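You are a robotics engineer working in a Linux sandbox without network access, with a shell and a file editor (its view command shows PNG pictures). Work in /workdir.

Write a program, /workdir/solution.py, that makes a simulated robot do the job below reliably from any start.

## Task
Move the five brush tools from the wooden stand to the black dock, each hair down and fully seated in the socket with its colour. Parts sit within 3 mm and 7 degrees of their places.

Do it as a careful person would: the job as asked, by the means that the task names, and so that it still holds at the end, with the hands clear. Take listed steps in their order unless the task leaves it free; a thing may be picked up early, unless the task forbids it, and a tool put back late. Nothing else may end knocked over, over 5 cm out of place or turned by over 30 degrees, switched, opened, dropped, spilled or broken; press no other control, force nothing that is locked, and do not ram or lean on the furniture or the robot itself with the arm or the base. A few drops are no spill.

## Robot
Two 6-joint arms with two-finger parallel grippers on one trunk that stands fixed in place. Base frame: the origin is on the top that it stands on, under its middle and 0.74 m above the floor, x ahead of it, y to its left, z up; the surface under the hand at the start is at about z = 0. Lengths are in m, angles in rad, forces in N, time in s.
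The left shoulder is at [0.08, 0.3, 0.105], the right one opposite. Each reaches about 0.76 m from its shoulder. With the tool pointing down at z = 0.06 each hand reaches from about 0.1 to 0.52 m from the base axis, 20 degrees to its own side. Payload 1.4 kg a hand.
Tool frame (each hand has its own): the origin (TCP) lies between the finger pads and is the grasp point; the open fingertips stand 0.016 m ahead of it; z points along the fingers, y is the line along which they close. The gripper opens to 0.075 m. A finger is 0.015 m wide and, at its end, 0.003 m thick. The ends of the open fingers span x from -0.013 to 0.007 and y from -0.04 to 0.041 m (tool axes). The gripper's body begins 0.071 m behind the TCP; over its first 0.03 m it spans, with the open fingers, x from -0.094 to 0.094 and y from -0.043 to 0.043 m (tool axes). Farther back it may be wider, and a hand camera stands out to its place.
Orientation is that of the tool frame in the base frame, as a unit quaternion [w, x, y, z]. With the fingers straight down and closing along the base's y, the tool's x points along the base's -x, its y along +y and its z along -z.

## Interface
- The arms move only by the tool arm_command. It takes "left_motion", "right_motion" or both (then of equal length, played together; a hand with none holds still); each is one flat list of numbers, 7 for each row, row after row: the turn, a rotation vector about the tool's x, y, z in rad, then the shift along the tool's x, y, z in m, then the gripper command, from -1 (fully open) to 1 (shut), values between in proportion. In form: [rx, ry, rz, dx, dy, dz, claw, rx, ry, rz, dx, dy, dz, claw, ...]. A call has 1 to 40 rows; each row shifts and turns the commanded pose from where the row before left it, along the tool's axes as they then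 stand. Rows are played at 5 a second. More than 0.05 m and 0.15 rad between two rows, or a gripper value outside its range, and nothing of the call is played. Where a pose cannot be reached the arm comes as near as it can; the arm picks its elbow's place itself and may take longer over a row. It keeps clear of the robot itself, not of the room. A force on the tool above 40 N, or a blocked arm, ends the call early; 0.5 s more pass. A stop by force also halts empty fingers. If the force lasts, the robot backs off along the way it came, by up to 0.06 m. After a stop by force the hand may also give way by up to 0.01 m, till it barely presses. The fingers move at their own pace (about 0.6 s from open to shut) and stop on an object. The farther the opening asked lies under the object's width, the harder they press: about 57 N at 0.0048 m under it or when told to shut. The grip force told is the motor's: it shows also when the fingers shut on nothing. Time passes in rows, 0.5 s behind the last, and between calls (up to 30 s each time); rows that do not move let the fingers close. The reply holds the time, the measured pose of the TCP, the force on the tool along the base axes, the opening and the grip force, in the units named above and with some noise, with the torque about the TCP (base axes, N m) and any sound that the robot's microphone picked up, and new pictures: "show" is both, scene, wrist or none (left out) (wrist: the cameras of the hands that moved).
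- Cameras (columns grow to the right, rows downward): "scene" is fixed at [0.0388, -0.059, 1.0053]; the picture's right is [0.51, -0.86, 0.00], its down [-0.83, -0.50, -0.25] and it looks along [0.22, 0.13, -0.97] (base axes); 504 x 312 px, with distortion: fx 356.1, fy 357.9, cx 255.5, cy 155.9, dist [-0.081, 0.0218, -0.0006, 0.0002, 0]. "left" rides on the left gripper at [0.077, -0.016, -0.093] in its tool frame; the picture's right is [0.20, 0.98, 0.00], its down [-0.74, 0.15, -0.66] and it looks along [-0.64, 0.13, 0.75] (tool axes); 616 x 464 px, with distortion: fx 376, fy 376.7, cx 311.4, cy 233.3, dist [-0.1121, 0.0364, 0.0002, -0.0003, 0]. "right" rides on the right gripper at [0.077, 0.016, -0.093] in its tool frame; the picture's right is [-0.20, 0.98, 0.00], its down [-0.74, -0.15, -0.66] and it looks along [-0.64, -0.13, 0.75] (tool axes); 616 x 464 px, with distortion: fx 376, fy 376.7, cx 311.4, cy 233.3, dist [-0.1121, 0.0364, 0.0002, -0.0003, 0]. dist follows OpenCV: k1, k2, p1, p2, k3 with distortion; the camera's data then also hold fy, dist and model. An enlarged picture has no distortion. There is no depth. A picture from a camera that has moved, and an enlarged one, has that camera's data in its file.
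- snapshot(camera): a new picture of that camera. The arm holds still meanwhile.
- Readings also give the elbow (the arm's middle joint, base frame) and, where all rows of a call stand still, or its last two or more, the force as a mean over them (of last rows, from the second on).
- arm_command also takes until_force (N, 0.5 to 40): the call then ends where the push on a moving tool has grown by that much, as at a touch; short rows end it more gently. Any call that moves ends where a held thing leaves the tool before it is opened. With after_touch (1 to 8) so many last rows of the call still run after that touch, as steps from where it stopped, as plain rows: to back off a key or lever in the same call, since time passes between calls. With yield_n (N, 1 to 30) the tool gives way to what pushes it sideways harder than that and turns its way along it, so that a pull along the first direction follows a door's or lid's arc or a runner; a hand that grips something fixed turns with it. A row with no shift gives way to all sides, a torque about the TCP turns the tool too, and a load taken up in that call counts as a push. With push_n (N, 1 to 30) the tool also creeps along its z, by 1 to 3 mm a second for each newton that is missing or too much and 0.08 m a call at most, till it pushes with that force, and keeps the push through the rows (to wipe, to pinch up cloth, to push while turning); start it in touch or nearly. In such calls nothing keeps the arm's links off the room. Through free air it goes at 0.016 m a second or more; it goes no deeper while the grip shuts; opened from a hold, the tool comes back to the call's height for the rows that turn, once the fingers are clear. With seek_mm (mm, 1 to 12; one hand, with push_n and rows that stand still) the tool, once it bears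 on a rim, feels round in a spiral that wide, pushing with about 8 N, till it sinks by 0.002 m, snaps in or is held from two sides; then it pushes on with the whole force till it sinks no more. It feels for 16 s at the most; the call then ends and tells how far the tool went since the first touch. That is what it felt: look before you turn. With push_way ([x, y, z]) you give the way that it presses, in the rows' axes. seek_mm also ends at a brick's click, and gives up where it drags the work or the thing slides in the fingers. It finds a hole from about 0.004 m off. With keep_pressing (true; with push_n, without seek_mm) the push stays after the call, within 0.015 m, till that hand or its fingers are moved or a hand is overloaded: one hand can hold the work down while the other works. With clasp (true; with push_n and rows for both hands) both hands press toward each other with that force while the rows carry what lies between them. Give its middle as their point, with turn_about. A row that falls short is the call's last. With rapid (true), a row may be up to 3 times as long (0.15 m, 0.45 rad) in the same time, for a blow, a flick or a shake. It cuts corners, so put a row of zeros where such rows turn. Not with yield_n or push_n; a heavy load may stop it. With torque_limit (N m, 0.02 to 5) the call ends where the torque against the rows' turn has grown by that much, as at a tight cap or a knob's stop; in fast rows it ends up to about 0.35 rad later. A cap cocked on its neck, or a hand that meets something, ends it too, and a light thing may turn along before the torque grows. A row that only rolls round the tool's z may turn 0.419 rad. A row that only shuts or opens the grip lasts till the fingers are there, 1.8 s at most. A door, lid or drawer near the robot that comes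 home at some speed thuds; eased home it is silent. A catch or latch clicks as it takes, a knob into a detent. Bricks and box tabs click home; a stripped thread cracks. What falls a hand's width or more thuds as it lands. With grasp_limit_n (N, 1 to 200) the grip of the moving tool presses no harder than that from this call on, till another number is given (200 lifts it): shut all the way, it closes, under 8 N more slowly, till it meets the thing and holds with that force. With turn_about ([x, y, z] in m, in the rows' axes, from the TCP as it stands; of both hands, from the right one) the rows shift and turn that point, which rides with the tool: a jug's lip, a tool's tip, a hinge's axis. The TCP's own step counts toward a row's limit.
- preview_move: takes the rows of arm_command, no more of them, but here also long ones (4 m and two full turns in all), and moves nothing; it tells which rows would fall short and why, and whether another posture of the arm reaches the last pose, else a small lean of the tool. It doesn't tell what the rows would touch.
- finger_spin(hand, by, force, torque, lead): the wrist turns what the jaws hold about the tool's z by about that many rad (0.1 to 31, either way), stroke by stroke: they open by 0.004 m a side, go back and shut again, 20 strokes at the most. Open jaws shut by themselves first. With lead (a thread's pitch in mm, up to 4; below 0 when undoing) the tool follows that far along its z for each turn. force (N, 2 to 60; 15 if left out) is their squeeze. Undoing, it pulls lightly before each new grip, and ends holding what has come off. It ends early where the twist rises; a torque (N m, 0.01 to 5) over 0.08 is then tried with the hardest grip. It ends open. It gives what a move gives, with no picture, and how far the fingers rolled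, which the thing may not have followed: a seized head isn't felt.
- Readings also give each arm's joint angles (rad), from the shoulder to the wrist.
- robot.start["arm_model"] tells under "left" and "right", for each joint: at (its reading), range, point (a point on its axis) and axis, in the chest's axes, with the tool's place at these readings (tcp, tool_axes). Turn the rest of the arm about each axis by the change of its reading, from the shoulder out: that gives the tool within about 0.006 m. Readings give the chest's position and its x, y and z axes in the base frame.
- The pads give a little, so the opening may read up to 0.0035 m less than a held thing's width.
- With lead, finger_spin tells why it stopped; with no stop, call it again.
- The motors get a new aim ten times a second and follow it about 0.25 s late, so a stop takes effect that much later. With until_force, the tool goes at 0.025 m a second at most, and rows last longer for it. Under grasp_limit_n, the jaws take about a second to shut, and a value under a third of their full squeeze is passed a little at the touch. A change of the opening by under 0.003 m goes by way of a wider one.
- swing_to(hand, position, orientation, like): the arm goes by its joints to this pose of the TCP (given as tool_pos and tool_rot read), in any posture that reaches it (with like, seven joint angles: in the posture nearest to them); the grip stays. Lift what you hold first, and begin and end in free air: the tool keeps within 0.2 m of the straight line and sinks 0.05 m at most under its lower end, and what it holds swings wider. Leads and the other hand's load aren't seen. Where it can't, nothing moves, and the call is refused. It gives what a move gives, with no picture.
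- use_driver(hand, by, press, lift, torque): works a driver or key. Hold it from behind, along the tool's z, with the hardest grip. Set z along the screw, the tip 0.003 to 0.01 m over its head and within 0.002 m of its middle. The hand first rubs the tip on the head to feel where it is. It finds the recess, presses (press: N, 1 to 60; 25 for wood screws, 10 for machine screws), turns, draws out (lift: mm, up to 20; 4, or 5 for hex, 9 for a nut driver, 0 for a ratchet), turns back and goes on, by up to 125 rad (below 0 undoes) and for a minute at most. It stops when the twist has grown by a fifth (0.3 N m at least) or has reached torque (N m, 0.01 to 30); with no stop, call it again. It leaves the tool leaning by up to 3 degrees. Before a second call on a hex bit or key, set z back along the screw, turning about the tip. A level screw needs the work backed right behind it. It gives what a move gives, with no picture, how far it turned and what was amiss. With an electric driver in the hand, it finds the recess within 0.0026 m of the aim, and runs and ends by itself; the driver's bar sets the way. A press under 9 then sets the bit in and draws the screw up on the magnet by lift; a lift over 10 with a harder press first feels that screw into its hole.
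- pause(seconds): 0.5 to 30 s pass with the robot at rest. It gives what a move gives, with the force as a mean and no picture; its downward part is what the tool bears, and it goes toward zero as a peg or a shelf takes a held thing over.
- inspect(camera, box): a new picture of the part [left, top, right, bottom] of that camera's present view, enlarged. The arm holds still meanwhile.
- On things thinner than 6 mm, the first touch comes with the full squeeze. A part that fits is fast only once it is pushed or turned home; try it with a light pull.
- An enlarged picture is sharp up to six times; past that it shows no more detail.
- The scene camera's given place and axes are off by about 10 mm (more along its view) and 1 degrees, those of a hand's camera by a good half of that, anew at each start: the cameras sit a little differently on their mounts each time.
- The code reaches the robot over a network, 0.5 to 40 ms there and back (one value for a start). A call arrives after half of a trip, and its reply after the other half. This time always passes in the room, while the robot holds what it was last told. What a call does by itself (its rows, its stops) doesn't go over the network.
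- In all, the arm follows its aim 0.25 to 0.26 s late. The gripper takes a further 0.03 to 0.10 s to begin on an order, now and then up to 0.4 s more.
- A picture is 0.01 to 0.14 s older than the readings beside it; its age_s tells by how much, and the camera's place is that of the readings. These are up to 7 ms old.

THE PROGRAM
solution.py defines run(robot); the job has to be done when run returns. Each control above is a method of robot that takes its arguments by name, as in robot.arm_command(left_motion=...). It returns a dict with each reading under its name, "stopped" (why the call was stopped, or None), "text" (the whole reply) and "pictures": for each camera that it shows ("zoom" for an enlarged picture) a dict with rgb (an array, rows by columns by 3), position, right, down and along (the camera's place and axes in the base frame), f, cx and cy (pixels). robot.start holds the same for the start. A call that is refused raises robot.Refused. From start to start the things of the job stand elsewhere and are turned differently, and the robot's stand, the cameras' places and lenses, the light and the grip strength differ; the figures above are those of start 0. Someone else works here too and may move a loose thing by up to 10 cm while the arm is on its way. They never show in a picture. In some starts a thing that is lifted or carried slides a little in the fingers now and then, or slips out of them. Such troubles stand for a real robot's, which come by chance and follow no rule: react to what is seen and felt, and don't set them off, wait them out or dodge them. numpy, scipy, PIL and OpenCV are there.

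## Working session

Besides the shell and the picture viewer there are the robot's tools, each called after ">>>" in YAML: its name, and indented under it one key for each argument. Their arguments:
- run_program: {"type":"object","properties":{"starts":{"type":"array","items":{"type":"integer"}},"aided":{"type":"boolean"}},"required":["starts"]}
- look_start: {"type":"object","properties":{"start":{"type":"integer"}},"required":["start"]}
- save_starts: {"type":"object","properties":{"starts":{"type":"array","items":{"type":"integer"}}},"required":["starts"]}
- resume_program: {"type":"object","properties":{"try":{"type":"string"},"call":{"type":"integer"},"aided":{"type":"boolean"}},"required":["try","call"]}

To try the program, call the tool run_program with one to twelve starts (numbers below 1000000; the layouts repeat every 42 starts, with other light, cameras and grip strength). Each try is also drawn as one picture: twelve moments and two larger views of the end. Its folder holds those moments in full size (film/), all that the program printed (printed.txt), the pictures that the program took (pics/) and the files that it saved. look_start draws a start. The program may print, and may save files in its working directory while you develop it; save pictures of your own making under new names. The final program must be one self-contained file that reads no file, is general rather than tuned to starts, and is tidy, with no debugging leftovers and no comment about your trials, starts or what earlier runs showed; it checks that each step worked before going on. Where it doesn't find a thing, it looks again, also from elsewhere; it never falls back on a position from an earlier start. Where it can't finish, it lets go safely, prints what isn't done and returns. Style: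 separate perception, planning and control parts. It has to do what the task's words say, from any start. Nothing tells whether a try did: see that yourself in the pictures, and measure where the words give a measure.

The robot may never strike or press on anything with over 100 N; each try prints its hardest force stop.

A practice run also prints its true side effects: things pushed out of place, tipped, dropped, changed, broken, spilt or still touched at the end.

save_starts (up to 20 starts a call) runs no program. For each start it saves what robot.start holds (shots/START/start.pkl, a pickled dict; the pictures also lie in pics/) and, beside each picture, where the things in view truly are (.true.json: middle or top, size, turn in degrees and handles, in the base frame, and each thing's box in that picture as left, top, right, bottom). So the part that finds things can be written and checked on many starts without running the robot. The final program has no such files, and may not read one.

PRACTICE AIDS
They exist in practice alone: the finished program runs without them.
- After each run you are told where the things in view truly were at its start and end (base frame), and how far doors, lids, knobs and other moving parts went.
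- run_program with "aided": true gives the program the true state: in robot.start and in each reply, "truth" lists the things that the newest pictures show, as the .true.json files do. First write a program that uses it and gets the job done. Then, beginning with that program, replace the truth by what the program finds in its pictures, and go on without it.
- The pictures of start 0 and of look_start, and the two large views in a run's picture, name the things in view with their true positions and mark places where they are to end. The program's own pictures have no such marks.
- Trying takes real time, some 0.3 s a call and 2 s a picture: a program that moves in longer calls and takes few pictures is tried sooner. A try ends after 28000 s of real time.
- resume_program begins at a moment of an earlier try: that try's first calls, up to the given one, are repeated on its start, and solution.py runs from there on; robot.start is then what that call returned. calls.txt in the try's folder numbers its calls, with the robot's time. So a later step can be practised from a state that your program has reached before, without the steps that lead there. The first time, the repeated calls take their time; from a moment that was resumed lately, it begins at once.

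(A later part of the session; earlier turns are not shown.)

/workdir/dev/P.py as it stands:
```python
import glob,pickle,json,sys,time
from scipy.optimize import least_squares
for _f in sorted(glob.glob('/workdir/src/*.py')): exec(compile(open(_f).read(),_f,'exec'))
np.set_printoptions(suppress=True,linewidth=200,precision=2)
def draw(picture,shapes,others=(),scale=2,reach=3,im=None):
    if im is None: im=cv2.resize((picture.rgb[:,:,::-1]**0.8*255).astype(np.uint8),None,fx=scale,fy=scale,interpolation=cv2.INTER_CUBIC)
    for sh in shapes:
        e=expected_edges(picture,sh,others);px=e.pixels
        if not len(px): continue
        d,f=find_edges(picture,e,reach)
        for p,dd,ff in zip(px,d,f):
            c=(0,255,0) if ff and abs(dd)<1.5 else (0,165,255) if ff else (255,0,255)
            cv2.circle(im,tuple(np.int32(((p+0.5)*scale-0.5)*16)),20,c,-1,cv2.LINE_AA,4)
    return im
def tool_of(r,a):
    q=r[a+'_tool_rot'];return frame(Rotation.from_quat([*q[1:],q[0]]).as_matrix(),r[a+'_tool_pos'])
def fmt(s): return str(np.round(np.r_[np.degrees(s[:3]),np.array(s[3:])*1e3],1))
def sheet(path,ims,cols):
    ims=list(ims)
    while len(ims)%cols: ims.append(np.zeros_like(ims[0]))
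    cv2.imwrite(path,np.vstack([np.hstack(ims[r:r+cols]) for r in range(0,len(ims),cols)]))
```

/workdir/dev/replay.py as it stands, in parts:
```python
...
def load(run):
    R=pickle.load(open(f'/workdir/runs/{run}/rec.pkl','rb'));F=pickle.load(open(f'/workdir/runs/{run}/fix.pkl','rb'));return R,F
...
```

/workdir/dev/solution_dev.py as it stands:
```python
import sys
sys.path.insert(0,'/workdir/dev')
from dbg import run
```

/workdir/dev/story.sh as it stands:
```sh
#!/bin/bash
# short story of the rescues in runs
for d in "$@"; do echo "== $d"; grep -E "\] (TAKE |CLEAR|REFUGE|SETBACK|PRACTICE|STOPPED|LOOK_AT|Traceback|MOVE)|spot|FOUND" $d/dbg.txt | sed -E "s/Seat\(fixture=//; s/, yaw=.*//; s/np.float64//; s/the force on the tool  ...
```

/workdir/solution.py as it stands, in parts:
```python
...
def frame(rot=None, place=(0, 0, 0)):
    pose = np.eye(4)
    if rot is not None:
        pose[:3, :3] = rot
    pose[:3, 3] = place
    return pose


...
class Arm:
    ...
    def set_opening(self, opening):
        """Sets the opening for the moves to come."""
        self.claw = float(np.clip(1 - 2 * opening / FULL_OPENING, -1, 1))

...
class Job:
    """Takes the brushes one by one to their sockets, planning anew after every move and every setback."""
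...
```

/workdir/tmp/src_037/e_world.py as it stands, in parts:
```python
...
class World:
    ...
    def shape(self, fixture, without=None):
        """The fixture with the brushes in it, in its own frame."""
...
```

View /workdir/tmp/s2035.png

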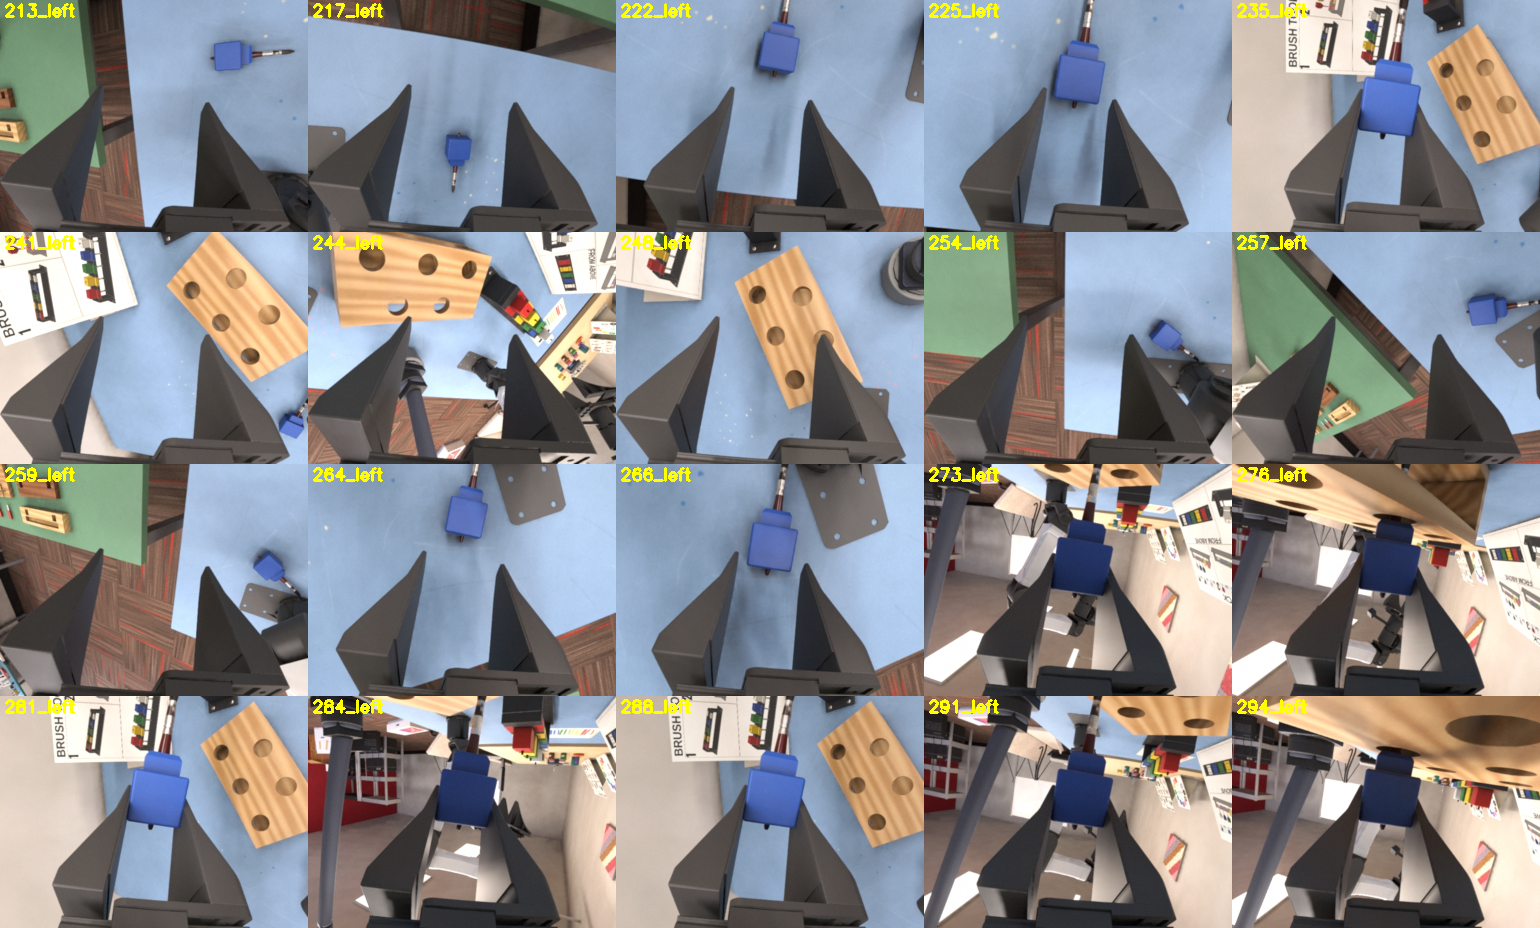

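>>> run_program:
  starts: [2050,2052,2053,2055,2056,2057,31337,77003,123456,250019,654321,900050]

```text
start 2050: the program ran to its end; ended at 313 s after 151 calls; force stops 0; side effects: none; picture: runs/040_start2050/film.png
truly, at the start (base frame, m): yellow brush tool middle [0.311, 0.112, 0.071], turned -35.0 degrees; blue brush tool middle [0.288, -0.016, 0.071], turned -120.0 degrees; red brush tool middle [0.336, 0.041, 0.071], turned 10.0 degrees; white brush tool middle [0.263, 0.055, 0.071], turned -90.0 degrees; green brush tool middle [0.361, -0.03, 0.071], turned -10.0 degrees; leaflet middle [0.607, -0.274, 0.133], turned -86.0 degrees; drying stand middle [0.306, 0.03, 0.041], turned -70.0 degrees
truly, at the end (base frame, m): yellow brush tool middle [0.325, -0.232, 0.071], turned -89.0 degrees; blue brush tool middle [0.325, -0.348, 0.071], turned 90.0 degrees; red brush tool middle [0.325, -0.174, 0.071], turned 90.0 degrees; white brush tool middle [0.325, -0.406, 0.071], turned 90.0 degrees; green brush tool middle [0.325, -0.29, 0.071], turned 90.0 degrees
Trying again: the yellow brush has slipped out of the fingers
All five brushes are seated in their sockets.

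start 2052: the program ran to its end; ended at 224 s after 127 calls; force stops 0; side effects: none; picture: runs/040_start2052/film.png
truly, at the start (base frame, m): yellow brush tool middle [0.246, 0.07, 0.071], turned -79.0 degrees; blue brush tool middle [0.141, -0.006, 0.071], turned -164.0 degrees; red brush tool middle [0.215, 0.002, 0.071], turned -34.0 degrees; white brush tool middle [0.172, 0.062, 0.071], turned -134.0 degrees; green brush tool middle [0.184, -0.067, 0.071], turned -54.0 degrees; leaflet middle [0.547, -0.227, 0.133], turned -85.0 degrees; drying stand middle [0.186, 0.015, 0.041], turned -114.0 degrees
truly, at the end (base frame, m): yellow brush tool middle [0.275, -0.182, 0.071], turned -91.0 degrees; blue brush tool middle [0.275, -0.298, 0.071], turned 90.0 degrees; red brush tool middle [0.275, -0.124, 0.071], turned -91.0 degrees; white brush tool middle [0.275, -0.356, 0.071], turned 90.0 degrees; green brush tool middle [0.275, -0.24, 0.071], turned -92.0 degrees; leaflet middle [0.547, -0.227, 0.133], turned -85.0 degrees
All five brushes are seated in their sockets.

start 2053: the program ran to its end; ended at 265 s after 144 calls; force stops 0; side effects: none; picture: runs/040_start2053/film.png
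truly, at the start (base frame, m): yellow brush tool middle [0.336, 0.282, 0.071], turned -83.0 degrees; blue brush tool middle [0.227, 0.213, 0.071], turned -168.0 degrees; red brush tool middle [0.301, 0.216, 0.071], turned -38.0 degrees; white brush tool middle [0.262, 0.279, 0.071], turned -138.0 degrees; green brush tool middle [0.265, 0.15, 0.071], turned -58.0 degrees; drying stand middle [0.272, 0.231, 0.041], turned -118.0 degrees; leaflet middle [0.57, -0.112, 0.133], turned -100.0 degrees
truly, at the end (base frame, m): yellow brush tool middle [0.275, -0.082, 0.071], turned -90.0 degrees; blue brush tool middle [0.275, -0.198, 0.071], turned 90.0 degrees; red brush tool middle [0.275, -0.024, 0.071], turned -90.0 degrees; white brush tool middle [0.275, -0.256, 0.071], turned 90.0 degrees; green brush tool middle [0.275, -0.14, 0.071], turned -90.0 degrees; drying stand middle [0.272, 0.231, 0.041], turned -118.0 degrees
All five brushes are seated in their sockets.

start 2055: the program ran to its end; ended at 244 s after 137 calls; force stops 0; side effects: none; picture: runs/040_start2055/film.png
truly, at the start (base frame, m): yellow brush tool middle [0.288, 0.134, 0.071], turned -19.0 degrees; blue brush tool middle [0.303, 0.005, 0.071], turned -104.0 degrees; red brush tool middle [0.332, 0.073, 0.071], turned 26.0 degrees; white brush tool middle [0.259, 0.066, 0.071], turned -74.0 degrees; green brush tool middle [0.377, 0.013, 0.071], turned 6.0 degrees; leaflet middle [0.568, -0.097, 0.133], turned -90.0 degrees; drying stand middle [0.307, 0.054, 0.041], turned -54.0 degrees
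truly, at the end (base frame, m): yellow brush tool middle [0.325, -0.232, 0.071], turned -90.0 degrees; blue brush tool middle [0.325, -0.348, 0.071], turned 91.0 degrees; red brush tool middle [0.325, -0.174, 0.071], turned 90.0 degrees; white brush tool middle [0.325, -0.406, 0.071], turned 90.0 degrees; green brush tool middle [0.325, -0.29, 0.071], turned -90.0 degrees; drying stand middle [0.307, 0.054, 0.041], turned -54.0 degrees
All five brushes are seated in their sockets.

start 2056: the program ran to its end; ended at 230 s after 142 calls; force stops 0; side effects: none; picture: runs/040_start2056/film.png
truly, at the start (base frame, m): yellow brush tool middle [0.367, 0.222, 0.071], turned -54.0 degrees; blue brush tool middle [0.305, 0.108, 0.071], turned -139.0 degrees; red brush tool middle [0.368, 0.147, 0.071], turned -9.0 degrees; white brush tool middle [0.304, 0.183, 0.071], turned -109.0 degrees; green brush tool middle [0.369, 0.072, 0.071], turned -29.0 degrees; drying stand middle [0.336, 0.146, 0.041], turned -89.0 degrees; leaflet middle [0.635, -0.206, 0.133], turned -99.0 degrees
truly, at the end (base frame, m): yellow brush tool middle [0.325, -0.182, 0.071], turned -90.0 degrees; blue brush tool middle [0.325, -0.298, 0.071], turned 90.0 degrees; red brush tool middle [0.325, -0.124, 0.071], turned -91.0 degrees; white brush tool middle [0.325, -0.356, 0.071], turned 90.0 degrees; green brush tool middle [0.325, -0.24, 0.071], turned -90.0 degrees; drying stand middle [0.336, 0.146, 0.041], turned -89.0 degrees
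All five brushes are seated in their sockets.

start 2057: the program ran to its end; ended at 597 s after 272 calls; force stops 0; side effects: none; picture: runs/040_start2057/film.png
truly, at the start (base frame, m): yellow brush tool middle [0.274, 0.163, 0.071], turned -81.0 degrees; blue brush tool middle [0.167, 0.089, 0.071], turned -166.0 degrees; red brush tool middle [0.241, 0.095, 0.071], turned -36.0 degrees; white brush tool middle [0.2, 0.157, 0.071], turned -136.0 degrees; green brush tool middle [0.209, 0.028, 0.071], turned -56.0 degrees; leaflet middle [0.574, -0.115, 0.133], turned -95.0 degrees; drying stand middle [0.212, 0.109, 0.041], turned -116.0 degrees
truly, at the end (base frame, m): yellow brush tool middle [0.325, -0.132, 0.071], turned -90.0 degrees; blue brush tool middle [0.325, -0.248, 0.071], turned 91.0 degrees; red brush tool middle [0.325, -0.074, 0.071], turned -89.0 degrees; white brush tool middle [0.325, -0.306, 0.071], turned 90.0 degrees; green brush tool middle [0.325, -0.19, 0.071], turned -90.0 degrees; drying stand middle [0.213, 0.11, 0.041], turned -116.0 degrees
Trying again: the blue brush has slipped out of the fingers
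Trying again: the blue brush has slipped out of the fingers
All five brushes are seated in their sockets.

start 31337: the program ran to its end; ended at 223 s after 127 calls; force stops 0; side effects: none; picture: runs/040_start31337/film.png
truly, at the start (base frame, m): yellow brush tool middle [0.274, 0.139, 0.071], turned -64.0 degrees; blue brush tool middle [0.192, 0.039, 0.071], turned -149.0 degrees; red brush tool middle [0.261, 0.065, 0.071], turned -19.0 degrees; white brush tool middle [0.204, 0.113, 0.071], turned -119.0 degrees; green brush tool middle [0.249, -0.009, 0.071], turned -39.0 degrees; leaflet middle [0.528, -0.055, 0.133], turned -86.0 degrees; drying stand middle [0.23, 0.07, 0.041], turned -99.0 degrees
truly, at the end (base frame, m): yellow brush tool middle [0.325, -0.232, 0.071], turned -90.0 degrees; blue brush tool middle [0.325, -0.348, 0.071], turned 90.0 degrees; red brush tool middle [0.325, -0.174, 0.071], turned -90.0 degrees; white brush tool middle [0.325, -0.406, 0.071], turned 90.0 degrees; green brush tool middle [0.325, -0.29, 0.071], turned 90.0 degrees; drying stand middle [0.23, 0.07, 0.041], turned -99.0 degrees
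All five brushes are seated in their sockets.

start 77003: the program ran to its end; ended at 1176 s after 528 calls; force stops 0; side effects: none; picture: runs/040_start77003/film.png
truly, at the start (base frame, m): yellow brush tool middle [0.444, 0.204, 0.071], turned -80.0 degrees; blue brush tool middle [0.339, 0.13, 0.071], turned -165.0 degrees; red brush tool middle [0.413, 0.136, 0.071], turned -35.0 degrees; white brush tool middle [0.371, 0.197, 0.071], turned -135.0 degrees; green brush tool middle [0.381, 0.068, 0.071], turned -55.0 degrees; drying stand middle [0.384, 0.15, 0.041], turned -115.0 degrees; leaflet middle [0.666, -0.074, 0.133], turned -89.0 degrees
truly, at the end (base frame, m): yellow brush tool middle [0.325, -0.132, 0.071], turned -90.0 degrees; blue brush tool middle [0.325, -0.248, 0.071], turned 88.0 degrees; red brush tool middle [0.325, -0.074, 0.071], turned -91.0 degrees; white brush tool middle [0.325, -0.306, 0.071], turned 90.0 degrees; green brush tool middle [0.308, -0.274, 0.021], turned -81.0 degrees; drying stand middle [0.384, 0.15, 0.041], turned -115.0 degrees
Trying again: the green brush has slipped out of the fingers
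Trying again: the green brush has slipped out of the fingers
Trying again: something is in the hand's way
Trying again: something is in the hand's way
Trying again: something is in the hand's way
Trying again: something is in the hand's way
Trying again: something is in the hand's way
Trying again: the green brush has slipped out of the fingers
Trying again: the green brush has slipped out of the fingers
Trying again: something is in the hand's way
Trying again: something is in the hand's way
Not seated in the dock: green

start 123456: the program ran to its end; ended at 211 s after 121 calls; force stops 0; side effects: none; picture: runs/040_start123456/film.png
truly, at the start (base frame, m): yellow brush tool middle [0.302, 0.123, 0.071], turned -73.0 degrees; blue brush tool middle [0.207, 0.036, 0.071], turned -158.0 degrees; red brush tool middle [0.279, 0.052, 0.071], turned -28.0 degrees; white brush tool middle [0.23, 0.107, 0.071], turned -128.0 degrees; green brush tool middle [0.256, -0.02, 0.071], turned -48.0 degrees; leaflet middle [0.597, -0.26, 0.133], turned -88.0 degrees; drying stand middle [0.249, 0.062, 0.041], turned -108.0 degrees
truly, at the end (base frame, m): yellow brush tool middle [0.325, -0.232, 0.071], turned -90.0 degrees; blue brush tool middle [0.325, -0.348, 0.071], turned 90.0 degrees; red brush tool middle [0.325, -0.174, 0.071], turned -90.0 degrees; white brush tool middle [0.325, -0.406, 0.071], turned 90.0 degrees; green brush tool middle [0.325, -0.29, 0.071], turned -90.0 degrees; drying stand middle [0.249, 0.062, 0.041], turned -108.0 degrees
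All five brushes are seated in their sockets.

start 250019: the program ran to its end; ended at 231 s after 148 calls; force stops 0; side effects: none; picture: runs/040_start250019/film.png
truly, at the start (base frame, m): yellow brush tool middle [0.39, 0.159, 0.071], turned -60.0 degrees; blue brush tool middle [0.317, 0.052, 0.071], turned -145.0 degrees; red brush tool middle [0.384, 0.084, 0.071], turned -15.0 degrees; white brush tool middle [0.323, 0.127, 0.071], turned -115.0 degrees; green brush tool middle [0.378, 0.009, 0.071], turned -35.0 degrees; drying stand middle [0.352, 0.087, 0.041], turned -95.0 degrees; leaflet middle [0.592, -0.066, 0.133], turned -106.0 degrees
truly, at the end (base frame, m): yellow brush tool middle [0.325, -0.232, 0.071], turned -90.0 degrees; blue brush tool middle [0.325, -0.348, 0.071], turned 90.0 degrees; red brush tool middle [0.325, -0.174, 0.071], turned -90.0 degrees; white brush tool middle [0.325, -0.406, 0.071], turned 90.0 degrees; green brush tool middle [0.325, -0.29, 0.071], turned -91.0 degrees; drying stand middle [0.352, 0.087, 0.041], turned -95.0 degrees
All five brushes are seated in their sockets.

start 654321: the program ran to its end; ended at 272 s after 152 calls; force stops 0; side effects: none; picture: runs/040_start654321/film.png
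truly, at the start (base frame, m): yellow brush tool middle [0.438, 0.208, 0.071], turned -70.0 degrees; blue brush tool middle [0.347, 0.116, 0.071], turned -155.0 degrees; red brush tool middle [0.418, 0.135, 0.071], turned -25.0 degrees; white brush tool middle [0.366, 0.188, 0.071], turned -125.0 degrees; green brush tool middle [0.399, 0.063, 0.071], turned -45.0 degrees; drying stand middle [0.387, 0.144, 0.041], turned -105.0 degrees; leaflet middle [0.623, -0.047, 0.133], turned -97.0 degrees
truly, at the end (base frame, m): yellow brush tool middle [0.325, -0.132, 0.071], turned -90.0 degrees; blue brush tool middle [0.325, -0.248, 0.071], turned -90.0 degrees; red brush tool middle [0.325, -0.074, 0.071], turned -90.0 degrees; white brush tool middle [0.325, -0.306, 0.071], turned -90.0 degrees; green brush tool middle [0.325, -0.19, 0.071], turned -90.0 degrees; drying stand middle [0.387, 0.144, 0.041], turned -105.0 degrees
All five brushes are seated in their sockets.

start 900050: the program ran to its end; ended at 212 s after 128 calls; force stops 0; side effects: none; picture: runs/040_start900050/film.png
truly, at the start (base frame, m): yellow brush tool middle [0.203, 0.174, 0.071], turned -32.0 degrees; blue brush tool middle [0.189, 0.046, 0.071], turned -117.0 degrees; red brush tool middle [0.233, 0.105, 0.071], turned 13.0 degrees; white brush tool middle [0.159, 0.115, 0.071], turned -87.0 degrees; green brush tool middle [0.263, 0.036, 0.071], turned -7.0 degrees; leaflet middle [0.464, -0.185, 0.133], turned -77.0 degrees; drying stand middle [0.204, 0.093, 0.041], turned -67.0 degrees
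truly, at the end (base frame, m): yellow brush tool middle [0.275, -0.182, 0.071], turned -90.0 degrees; blue brush tool middle [0.275, -0.298, 0.071], turned 90.0 degrees; red brush tool middle [0.275, -0.124, 0.071], turned 89.0 degrees; white brush tool middle [0.275, -0.356, 0.071], turned 90.0 degrees; green brush tool middle [0.275, -0.24, 0.071], turned 89.0 degrees; leaflet middle [0.464, -0.185, 0.133], turned -77.0 degrees; drying stand middle [0.204, 0.093, 0.041], turned -67.0 degrees
All five brushes are seated in their sockets.
```

View /workdir/runs/040_start77003/film.png

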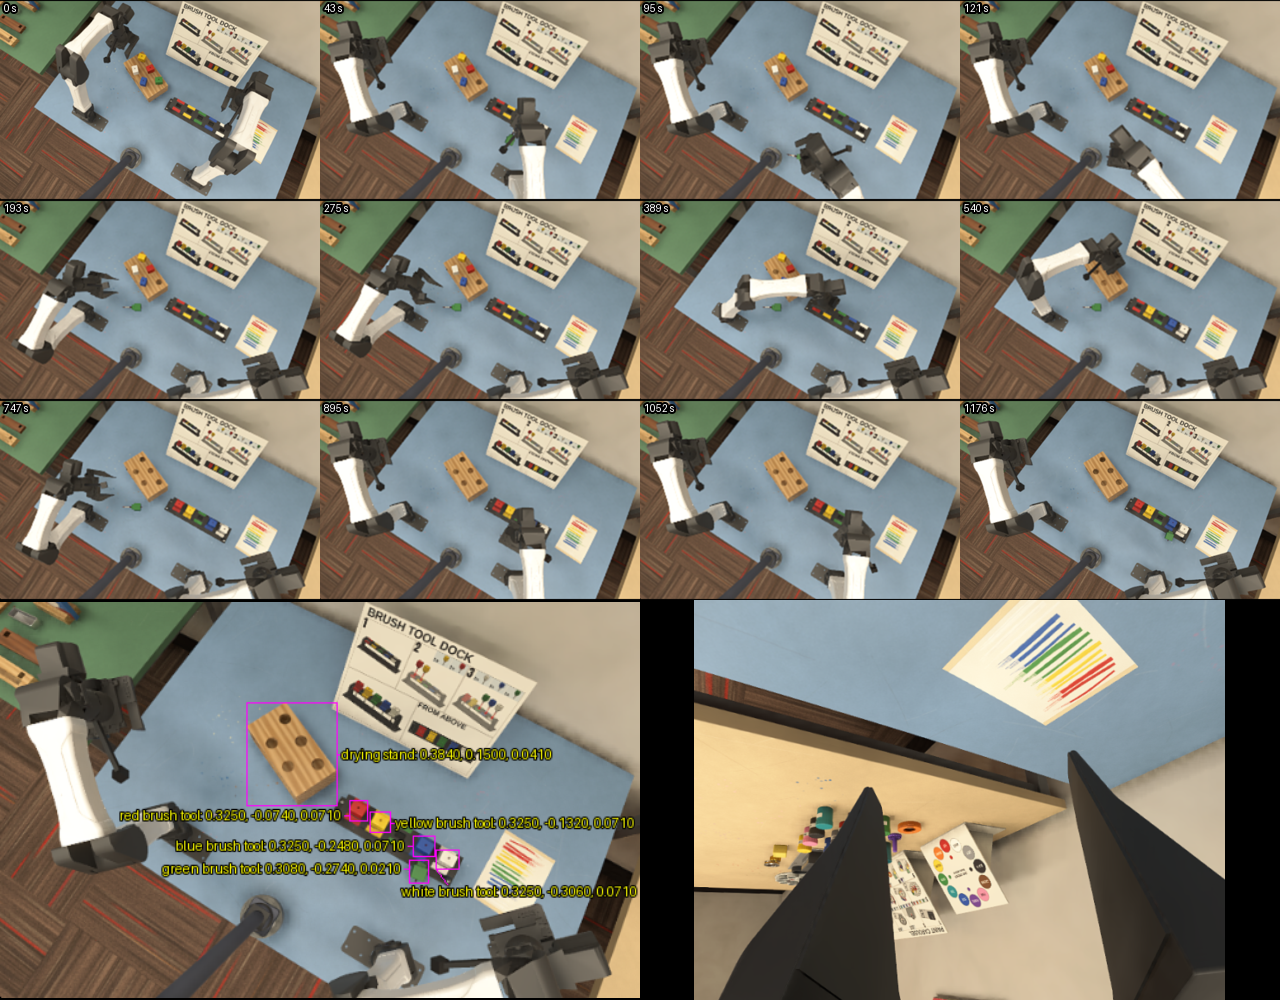

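```bash
cd /workdir && cmp solution.py tmp/solution_037.py && echo same; ls runs/040_start77003/pics | grep png | sed 's/.png//; s/_left/l/; s/_right/r/' | tr '\n' ' '; grep -v -E "arm_command$|snapshot$" runs/040_start77003/calls.txt | head -40
```

```text
same
000l 000r 000_scene 004l 006l 010r 013r 016r 020r 033l 037l 040l 044r 047r 049r 053r 060r 063r 079l 083l 085l 089r 093l 095l 097l 103l 107l 113l 115l 118l 122l 127l 131l 137l 139l 141l 148r 158l 160l 162l 167l 171l 177l 180l 188l 195l 205l 209r 213r 223r 228r 236r 240r 247r 250r 254r 261r 266r 272r 281r 284l 288l 296l 301l 309l 311l 315l 323l 329l 335l 342l 344l 346l 348l 351r 355l 357l 359l 362l 368l 371l 382l 384l 386l 390r 393l 395l 397l 400r 404l 406l 408l 411l 413l 417l 419l 421l 424l 427l 430l 433l 436r 439l 441l 444l 452r 455r 469l 471l 473l 476r 478r 480r 482r 485r 491r 494r 504l 506l 509l 512r 514r 517l 519l 521l 524r 526r 528r 531r 536r 539r 544l 546l 548l 551r 553r 556r 558r 560r 565r 568r 573l 575l 577l 581r 43 101.3 s preview_move
78 193.5 s preview_move
98 248.2 s preview_move
116 294.1 s preview_move
133 342.0 s preview_move
322 632.0 s preview_move
401 847.3 s preview_move
437 947.4 s preview_move
481 1057.4 s preview_move
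509 1128.9 s preview_move
```

```bash
cd /workdir && cat > dev/sheet.py <<'EOF'
import cv2,numpy as np,sys
run,out,cols,*ns=sys.argv[1:];cols=int(cols);ims=[]
for n in ns:
    im=cv2.resize(cv2.imread(f"{run}/pics/{n[:-1]}_{'left' if n[-1]=='l' else 'right'}.png"),(308,232),interpolation=cv2.INTER_AREA);cv2.putText(im,n,(4,16),0,0.55,(0,255,255),2);ims.append(im)
while len(ims)%cols: ims.append(0*ims[0])
cv2.imwrite(out,np.vstack([np.hstack(ims[i:i+cols]) for i in range(0,len(ims),cols)]))
EOF
python dev/sheet.py runs/040_start77003 tmp/s.png 5 053r 060r 063r 079l 089r 093l 095l 097l 103l 107l 113l 115l 118l 122l 127l 131l 141l 148r 158l 162l; cp dev/solution_dev.py solution.py
```

```text
(no output)
```

View /workdir/tmp/s.png

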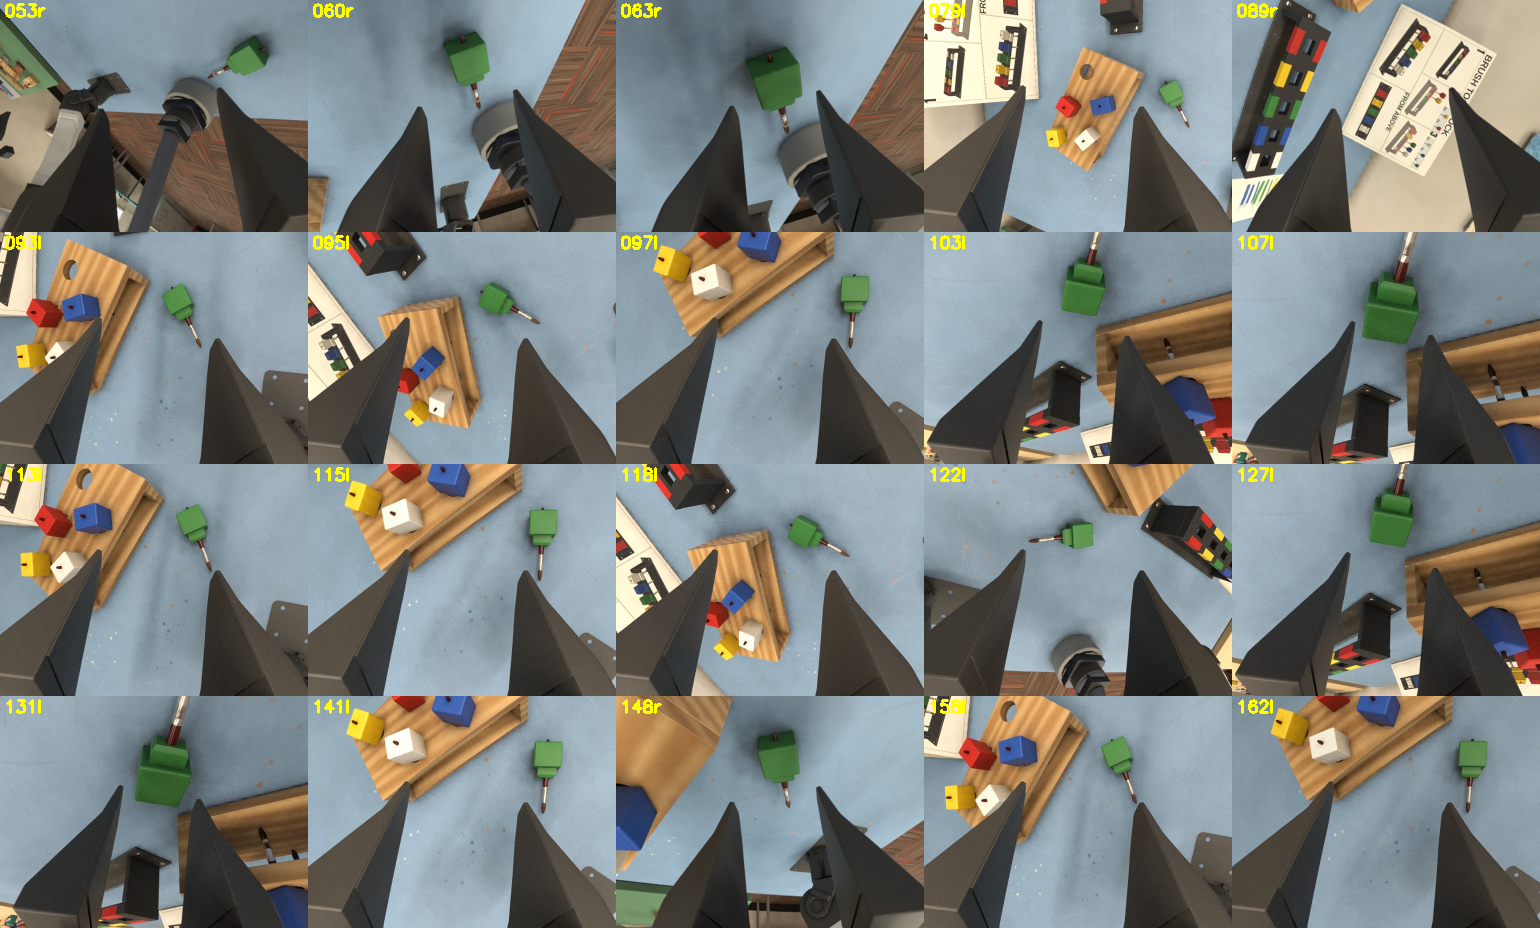

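>>> run_program:
  starts: [77003]
  aided: true

```text
start 77003: the program ran to its end; ended at 253 s after 163 calls; force stops 0; side effects: none; picture: runs/041_start77003/film.png
truly, at the start (base frame, m): yellow brush tool middle [0.444, 0.204, 0.071], turned -80.0 degrees; blue brush tool middle [0.339, 0.13, 0.071], turned -165.0 degrees; red brush tool middle [0.413, 0.136, 0.071], turned -35.0 degrees; white brush tool middle [0.371, 0.197, 0.071], turned -135.0 degrees; green brush tool middle [0.381, 0.068, 0.071], turned -55.0 degrees; drying stand middle [0.384, 0.15, 0.041], turned -115.0 degrees; leaflet middle [0.666, -0.074, 0.133], turned -89.0 degrees
truly, at the end (base frame, m): yellow brush tool middle [0.325, -0.132, 0.071], turned -90.0 degrees; blue brush tool middle [0.325, -0.248, 0.071], turned 90.0 degrees; red brush tool middle [0.325, -0.074, 0.071], turned -91.0 degrees; white brush tool middle [0.325, -0.306, 0.071], turned 90.0 degrees; green brush tool middle [0.325, -0.19, 0.071], turned -90.0 degrees; drying stand middle [0.384, 0.15, 0.041], turned -115.0 degrees
All five brushes are seated in their sockets.
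real 236 s setbacks 0
```

```bash
cd /workdir && ls dev | tr '\n' ' '; sed -n 60,100p runs/040_start77003/calls.txt | tr '\n' ';'; cat > dev/solution_resume.py <<'EOF'
import sys,pickle
sys.path.insert(0,'/workdir/dev')
import dbg,P
FIRST='/workdir/runs/041_start77003/rec.pkl';COLOUR,PLACE='green',(0.25,0.07,0)
class Resumed:
    def __init__(s,r):
        first=pickle.load(open(FIRST,'rb'))[0][2]
        s.r=r;s.start={**first,**r.start,'pictures':first['pictures']}
    def __getattr__(s,n): return getattr(s.r,n)
init=P.Job.__init__
def begin(job,robot):
    init(job,robot);job.world.loose[COLOUR]=P.frame(place=PLACE)
    for arm in job.arms.values(): arm.set_opening(P.FULL_OPENING)
P.Job.__init__=begin
def run(robot): dbg.run(Resumed(robot))
EOF
cp dev/solution_resume.py solution.py
```

```text
P.py __pycache__ build.py cams.py camstat.py coarse0.py coarse1.py colstat.py dbg.py dimfit.py dims0.py ed.py errfit.py exp1.py exp_body.py exp_body2.py exp_body3.py exp_drop.py exp_moved.py exp_rescue.py feas.py fingers0.py fingers1.py fingers2.py grid.py heldset.py kin.py lab.py lay.py loosetest.py lsheet.py meas1.py mkset.py mont.py plantest.py rel.py replay.py rescuetest.py sheet.py solution_dev.py solution_rescue.py story.sh survey.py t1.py t10.py t11.py t12.py t13.py t14.py t15.py t2.py t20.py t21.py t22.py t23.py t24.py t25.py t26.py t27.py t28.py t29.py t3.py t30.py t31.py t32.py t33.py t34.py t35.py t36.py t37.py t38.py t39.py t4.py t5.py t6.py t7.py t8.py t9.py vp.py vp2.py waytest.py 60 144.8 s arm_command;61 144.8 s snapshot;62 154.8 s arm_command;63 156.9 s arm_command;64 156.9 s snapshot;65 161.1 s arm_command;66 161.1 s snapshot;67 166.9 s arm_command;68 170.1 s arm_command;69 170.1 s snapshot;70 175.0 s arm_command;71 179.3 s arm_command;72 179.3 s snapshot;73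 182.5 s arm_command;74 182.5 s snapshot;75 188.2 s arm_command;76 188.2 s snapshot;77 193.5 s arm_command;78 193.5 s preview_move;79 200.2 s arm_command;80 203.2 s arm_command;81 203.2 s snapshot;82 206.0 s arm_command;83 206.7 s arm_command;84 206.7 s snapshot;85 209.1 s arm_command;86 214.8 s arm_command;87 217.5 s arm_command;88 222.6 s arm_command;89 222.7 s snapshot;90 225.4 s arm_command;91 225.4 s snapshot;92 229.4 s arm_command;93 229.4 s snapshot;94 240.7 s arm_command;95 242.8 s arm_command;96 242.8 s snapshot;97 248.2 s arm_command;98 248.2 s preview_move;99 252.1 s arm_command;100 255.0 s arm_command;
```

>>> resume_program:
  try: "040_start77003"
  call: 70
  aided: true

```text
start 77003: the program ran to its end; ended at 931 s after 355 calls; force stops 0; side effects: none; picture: runs/042_start77003/film.png
truly, at the start (base frame, m): yellow brush tool middle [0.444, 0.204, 0.071], turned -80.0 degrees; blue brush tool middle [0.339, 0.13, 0.071], turned -165.0 degrees; red brush tool middle [0.413, 0.136, 0.071], turned -35.0 degrees; white brush tool middle [0.371, 0.197, 0.071], turned -135.0 degrees; green brush tool middle [0.381, 0.068, 0.071], turned -55.0 degrees; drying stand middle [0.384, 0.15, 0.041], turned -115.0 degrees; leaflet middle [0.666, -0.074, 0.133], turned -89.0 degrees
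truly, at the end (base frame, m): yellow brush tool middle [0.325, -0.132, 0.071], turned -90.0 degrees; blue brush tool middle [0.325, -0.248, 0.071], turned 90.0 degrees; red brush tool middle [0.325, -0.074, 0.071], turned -90.0 degrees; white brush tool middle [0.325, -0.306, 0.071], turned 90.0 degrees; green brush tool middle [0.325, -0.19, 0.071], turned 90.0 degrees; drying stand middle [0.384, 0.15, 0.041], turned -115.0 degrees
Trying again: the arm cannot go that way
Trying again: something is in the hand's way
Trying again: something is in the hand's way
Trying again: the green brush has slipped out of the fingers
All five brushes are seated in their sockets.
real 834 s setbacks 4
```

```bash
cd /workdir && dev/story.sh runs/042*; grep -n -E "GATHER" runs/042*/dbg.txt | head; awk '/GATHER/{n++} n>=1&&n<=3' runs/042*/dbg.txt | grep -v -E " spot|LOOK_AT|mount" | cut -c1-210 | head -70
```

```text
== runs/042_start77003
(7 looks) 16 SETBACK in follow : the arm cannot go that way | (7 looks) 33 FOUND True ([0.228, 0.122, 0.014],  | 35 TAKE left (deep, 100, w 0.036 cost 0.03) | 42 STOPPED row 2 (left hand): force | 42 SETBACK in gather : something is in the hands way | (3 looks) 50 FOUND True ([0.228, 0.122, 0.014],  | 52 TAKE left (deep, 100, w 0.036 cost 0.03) | 60 STOPPED row 2 (left hand): force | 60 SETBACK in gather : something is in the hands way | (3 looks) 68 FOUND True ([0.229, 0.122, 0.014],  | 71 TAKE right (deep, -80, w 0.036 cost 0.09) | 82 REFUGE (inf, None) | 82 CLEARING ([0.22, -0.211, 0.017],  | 84 STOPPED row 5 (right hand): force | (3 looks) 93 FOUND True ([0.222, -0.207, 0.014],  | 95 TAKE right (deep, 60, w 0.036 cost 0.13) | 105 REFUGE (0.65, dock, index=2 | 106 STOPPED row 16 (right hand): the held thing left the tool | (4 looks) 119 MOVE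 (yellow, left, 0, 30, dock, 1) | 150 MOVE (white, left, 0, 20, dock, 0) | 178 MOVE (white, right, 1, 20, dock, 4) | 200 MOVE (red, left, 0, 20, dock, 0) | 229 MOVE (blue, right, 1, 40, dock, 3) | 252 STOPPED row 4 (right hand): force | 263 MOVE None | (4 looks) 273 MOVE None | (4 looks) 281 FOUND True ([0.282, -0.211, 0.014],  | 283 TAKE right (ferrule, -90, w 0.007 cost 0.73) | 296 REFUGE (inf, None) | 296 CLEARING ([0.22, -0.211, 0.017],  | 301 MOVE None | (5 looks) 313 MOVE None | (4 looks) 321 FOUND True ([0.231, -0.218, 0.014],  | 323 TAKE right (deep, 50, w 0.036 cost 0.23) | 337 REFUGE (1.00, dock, index=2 | 352 MOVE None | (1 looks) 354 MOVE None | 
143:[35 271] GATHER green
185:[52 314] GATHER green
229:[71 364] GATHER green
279:[95 434] GATHER green
723:[283 758] GATHER green
839:[323 864] GATHER green
[35 271] GATHER green
[35 271] TAKE left ('deep', 100, 'w 0.036 cost 0.03')
[36 275]     play l 16 z 0.1631 lag [ 0.2 -0.3 -0.3  1.5  0.6  1.9] [1.3, -1.5, 0.3] 0.0539 
[37 278]     play l 2 z 0.1052 lag [ 0.2 -0.1  0.1  2.8 -0.   3.5] [0.5, -1.0, 0.1] 0.0539 {'until_force': 15.0}
[37 278] SIGHT_LOOSE green
[38 278]   fixture 0.83 45 [-0.  -0.3  0.1  0.8  0.3  2.3]
[38 278]   loose [0.2239, 0.1297, 0.0143] [([0.214, 0.131, 0.014], 90, 30.0)]
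[39 281]     play l 3 z 0.0588 lag [-0.  -0.2 -0.   2.  -0.2  1.1] [0.2, -0.5, 0.1] 0.048 {'until_force': 15.0}
[40 282]     play l 1 z 0.0573 lag [-0.1 -0.1  0.1  1.1  0.1  0.4] [1.0, 0.4, 0.9] 0.048 
[40 282]   settled [-0.3  0.2 -0.4] 0.1
[40 282] SIGHT_LOOSE green
[41 282]   fixture 0.81 59 [-0.   0.1 -0.  -1.2  0.4  0.5]
[41 282]   loose [0.2232, 0.1287, 0.0147] [([0.214, 0.131, 0.014], 90, 30.0)]
[42 284] STOPPED stopped in row 2 (left hand): the force on the tool changed by as much as was asked; the commanded pose now lies on the row's line, as far along as the tool got
[42 284]     play l 2 z 0.0358 lag [0. 0. 0. 0. 0. 0.] [-0.7, 1.0, 0.2] 0.048 {'until_force': 15.0}
[42 284] SETBACK in gather : something is in the hand's way
[42 284] TAKE_BACK
[43 290]     play l 10 z 0.1641 lag [ 0.2 -0.2  0.3  0.9 -1.2  0. ] [-1.0, 0.1, -0.8] 0.048 {'until_force': 30.0}
[43 290]     play r 0 z 0.2486 lag [-0.3  0.2 -0.3  1.6  0.9 -1.3] [0.0, 0.4, 0.6] 0.075 {'until_force': 30.0}
[43 290] RECOVER green
[43 290] FIND_LOOSE green
[44 293]     play r 3 z 0.2488 lag [-0.2  0.2 -0.1  1.5  0.8 -1.1] [1.1, 0.0, -0.3] 0.075 
[44 293]     play r 0 z 0.2488 lag [-0.2  0.2 -0.1  1.5  0.8 -1.1] [1.1, 0.0, -0.3] 0.075 {'until_force': 15.0}
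[45 298]     play l 23 z 0.1947 lag [-0.2  0.6  0.1  1.8 -0.5 -0. ] [0.6, 1.0, -0.6] 0.075 
[45 298]     play l 0 z 0.1947 lag [-0.2  0.6  0.1  1.8 -0.5 -0. ] [0.6, 1.0, -0.6] 0.075 {'until_force': 15.0}
[46 298] EXAMINE green
[47 301]     play l 9 z 0.2112 lag [ 0.4  1.1 -0.   1.3 -0.2  1. ] [-0.1, 0.4, 0.1] 0.075 
[47 301]     play l 0 z 0.2112 lag [ 0.4  1.1 -0.   1.3 -0.2  1. ] [-0.1, 0.4, 0.1] 0.075 {'until_force': 15.0}
[49 308]     play l 12 z 0.1885 lag [-0.4  0.4 -0.   2.3  0.5 -0.3] [-1.2, 1.1, -0.6] 0.075 
[49 308]     play l 0 z 0.1885 lag [-0.4  0.4 -0.   2.3  0.5 -0.3] [-1.2, 1.1, -0.6] 0.075 {'until_force': 15.0}
[50 308] FOUND True ([0.228, 0.122, 0.014], 'axis', [0.5, -0.87, 0.0], 'xz 0.00') [([0.214, 0.131, 0.014], 90, 30.0)]
[51 314]     play l 3 z 0.1886 lag [-0.6  0.4  0.   1.5 -1.  -0.2] [-0.6, 0.5, -0.5] 0.0539 
[52 314]   way out [0.0, -0.0, 0.0]
[52 314] GATHER green
[52 314] TAKE left ('deep', 100, 'w 0.036 cost 0.03')
[53 321]     play l 31 z 0.1615 lag [ 0.9 -0.6  0.2  1.6 -0.   0.3] [0.6, 0.7, -1.1] 0.0539 
[54 324]     play l 2 z 0.1022 lag [ 0.9 -0.5  0.2  3.5 -1.8  0.5] [-0.3, -0.6, -0.6] 0.0539 {'until_force': 15.0}
[54 324] SIGHT_LOOSE green
[55 324]   fixture 0.83 45 [ 0.   0.1 -0.1  0.  -0.2  1.5]
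[55 324]   loose [0.2237, 0.1298, 0.0142] [([0.214, 0.131, 0.014], 90, 30.0)]
[56 327]     play l 3 z 0.0581 lag [ 0.8 -0.4  0.4  1.6 -2.5  0.5] [-0.8, 1.0, -0.6] 0.048 {'until_force': 15.0}
[57 328]     play l 1 z 0.0574 lag [ 1.  -0.6  0.3  2.2 -3.7  0.1] [0.4, -0.9, -0.2] 0.048 
[58 328]     play l 1 z 0.0573 lag [ 0.9 -0.3  0.5  1.3 -3.4 -0. ] [1.1, -0.7, -0.3] 0.048 
[58 328]   settled [-0.6 -0.4 -0.3] 0.4
[58 328] SIGHT_LOOSE green
[59 328]   fixture 0.83 60 [ 0.   0.6  0.1  1.  -0.3  0.5]
[59 328]   loose [0.2232, 0.1289, 0.0145] [([0.214, 0.131, 0.014], 90, 30.0)]
[60 331] STOPPED stopped in row 2 (left hand): the force on the tool changed by as much as was asked; the commanded pose now lies on the row's line, as far along as the tool got
[60 331]     play l 2 z 0.0362 lag [0. 0. 0. 0. 0. 0.] [-0.4, 0.1, 0.0] 0.048 {'until_force': 15.0}
[60 331] SETBACK in gather : something is in the hand's way
[60 331] TAKE_BACK
[61 337]     play l 10 z 0.1644 lag [-0.1 -0.2  0.2  1.6  0.8  0.4] [-0.6, 1.0, -0.5] 0.048 {'until_force': 30.0}
[61 337]     play r 0 z 0.2488 lag [-0.2  0.2 -0.1  1.5  0.8 -1.1] [1.1, 0.0, -0.3] 0.075 {'until_force': 30.0}
[61 337] RECOVER green
[61 337] FIND_LOOSE green
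[62 340]     play r 3 z 0.2485 lag [-0.2  0.2 -0.1  1.2  0.8 -1.4] [0.4, 1.2, 0.4] 0.075 
[62 340]     play r 0 z 0.2485 lag [-0.2  0.2 -0.1  1.2  0.8 -1.4] [0.4, 1.2, 0.4] 0.075 {'until_force': 15.0}
[63 345]     play l 23 z 0.1931 lag [-0.1  0.2  0.7  4.2  0.9 -1.6] [1.4, -0.6, -0.8] 0.075 
[63 345]     play l 0 z 0.1931 lag [-0.1  0.2  0.7  4.2  0.9 -1.6] [1.4, -0.6, -0.8] 0.075 {'until_force': 15.0}
[64 345] EXAMINE green
[65 348]     play l 9 z 0.2089 lag [ 0.4  0.7  0.2  1.5  0.7 -1.3] [1.2, 0.5, 0.8] 0.075 
[65 348]     play l 0 z 0.2089 lag [ 0.4  0.7  0.2  1.5  0.7 -1.3] [1.2, 0.5, 0.8] 0.075 {'until_force': 15.0}
[67 354]     play l 12 z 0.1857 lag [-0.5  0.4 -0.1  2.   2.  -3. ] [0.4, -0.5, 0.5] 0.075 
[67 354]     play l 0 z 0.1857 lag [-0.5  0.4 -0.1  2.   2.  -3. ] [0.4, -0.5, 0.5] 0.075 {'until_force': 15.0}
[68 354] FOUND True ([0.229, 0.122, 0.014], 'axis', [0.5, -0.86, -0.0], 'xz 0.00') [([0.214, 0.131, 0.014], 90, 30.0)]
[69 363]     play l 17 z 0.2479 lag [ 0.6  0.4  0.5  4.5  0.5 -2. ] [-0.3, 0.3, 1.3] 0.075 
[69 363]     play l 0 z 0.2479 lag [ 0.6  0.4  0.5  4.5  0.5 -2. ] [-0.3, 0.3, 1.3] 0.075 {'until_force': 15.0}
[70 364]     play r 3 z 0.2486 lag [-0.2  0.2 -0.1  1.2  0.8 -1.3] [-0.6, 0.6, 0.6] 0.0539 
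[71 364]   way out [0.0, -0.0, 0.0]
[71 364] GATHER green
```

```bash
cd /workdir && grep -n -E "^(10[89]|11[0-5]) " runs/042_start77003/calls.txt; cat > solution.py <<'EOF'
import cv2,numpy as np
def run(robot):
    print(robot.start["text"][:900])
    a=robot.snapshot(camera="left")["pictures"]["left"]["rgb"]
    b=robot.inspect(camera="scene",box=[20,40,260,200])["pictures"]["zoom"]["rgb"]
    a,b=(cv2.resize(np.uint8(x),(round(x.shape[1]*500/x.shape[0]),500)) for x in (a,b))
    cv2.imwrite("at_stop.png",np.hstack([a,b])[:,:,::-1])
EOF
```

```text
108:108 278.0 s snapshot
109:109 280.9 s arm_command
110:110 281.6 s arm_command
111:111 281.6 s snapshot
112:112 284.2 s arm_command
113:113 289.9 s arm_command
114:114 292.7 s arm_command
115:115 297.9 s arm_command
```

>>> resume_program:
  try: "042_start77003"
  call: 112
  aided: true

```text
start 77003: the program ran to its end; ended at 284 s after 2 calls; force stops 0; side effects: none; picture: runs/043_start77003/film.png
truly, at the start (base frame, m): yellow brush tool middle [0.444, 0.204, 0.071], turned -80.0 degrees; blue brush tool middle [0.339, 0.13, 0.071], turned -165.0 degrees; red brush tool middle [0.413, 0.136, 0.071], turned -35.0 degrees; white brush tool middle [0.371, 0.197, 0.071], turned -135.0 degrees; green brush tool middle [0.381, 0.068, 0.071], turned -55.0 degrees; drying stand middle [0.384, 0.15, 0.041], turned -115.0 degrees; leaflet middle [0.666, -0.074, 0.133], turned -89.0 degrees
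truly, at the end (base frame, m): yellow brush tool middle [0.444, 0.204, 0.071], turned -80.0 degrees; blue brush tool middle [0.339, 0.13, 0.071], turned -165.0 degrees; red brush tool middle [0.413, 0.136, 0.071], turned -35.0 degrees; white brush tool middle [0.371, 0.197, 0.071], turned -135.0 degrees; green brush tool middle [0.214, 0.131, 0.014], turned 30.0 degrees; drying stand middle [0.384, 0.15, 0.041], turned -115.0 degrees
t: 284.2
left_tool_pos: [0.231, 0.1192, 0.0347]
left_tool_rot: [0.054, 0.502, 0.862, -0.034]
left_wrist_force: [-0.8, 0.6, 0.1]
left_wrist_torque: [0.06, -0.01, -0.02]
left_opening: 0.048
left_grip_force: 0.0
left_joint angles: [0.829, 0.024, 0.0, 2.152, 0.841, 1.538, -0.223]
left_elbow: [0.078, 0.2801, 0.3691]
right_tool_pos: [0.2, -0.4213, 0.2434]
right_tool_rot: [0.187, 0.38, 0.904, -0.066]
right_wrist_force: [0.2, -0.1, 0.7]
right_wrist_torque: [0.01, 0.01, 0.0]
right_opening: 0.075
right_grip_force: 0.0
right_joint angles: [-0.728, -0.396, 0.0, 1.651, 1.489, 1.574, 0.068]
right_elbow: [-0.0012, -0.2459, 0.3488]
left joints allow a turn about the tool's z of: [1.92, -2.443]
chest position: [-0.0, -0.0001, 0.1049]
chest axes: [[1.0, 0.0, 0.0], [0.0, 1.0, 0.0], [0.0, 0.0, 1.0]]
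stopped in row 2 (left hand): the force on the tool changed by as much as was asked; the commanded pose now l
```

```bash
cd /workdir && cp tmp/solution_037.py solution.py; ls runs/043_start77003 runs/043_start77003/film
```

```text
runs/043_start77003:
at_stop.png
calls.txt
film
film.png
pics
printed.txt
solution.py

runs/043_start77003/film:
00_170s.png
01_182s.png
02_194s.png
03_194s.png
04_206s.png
05_218s.png
06_231s.png
07_245s.png
08_259s.png
09_259s.png
10_275s.png
11_284s.png
```

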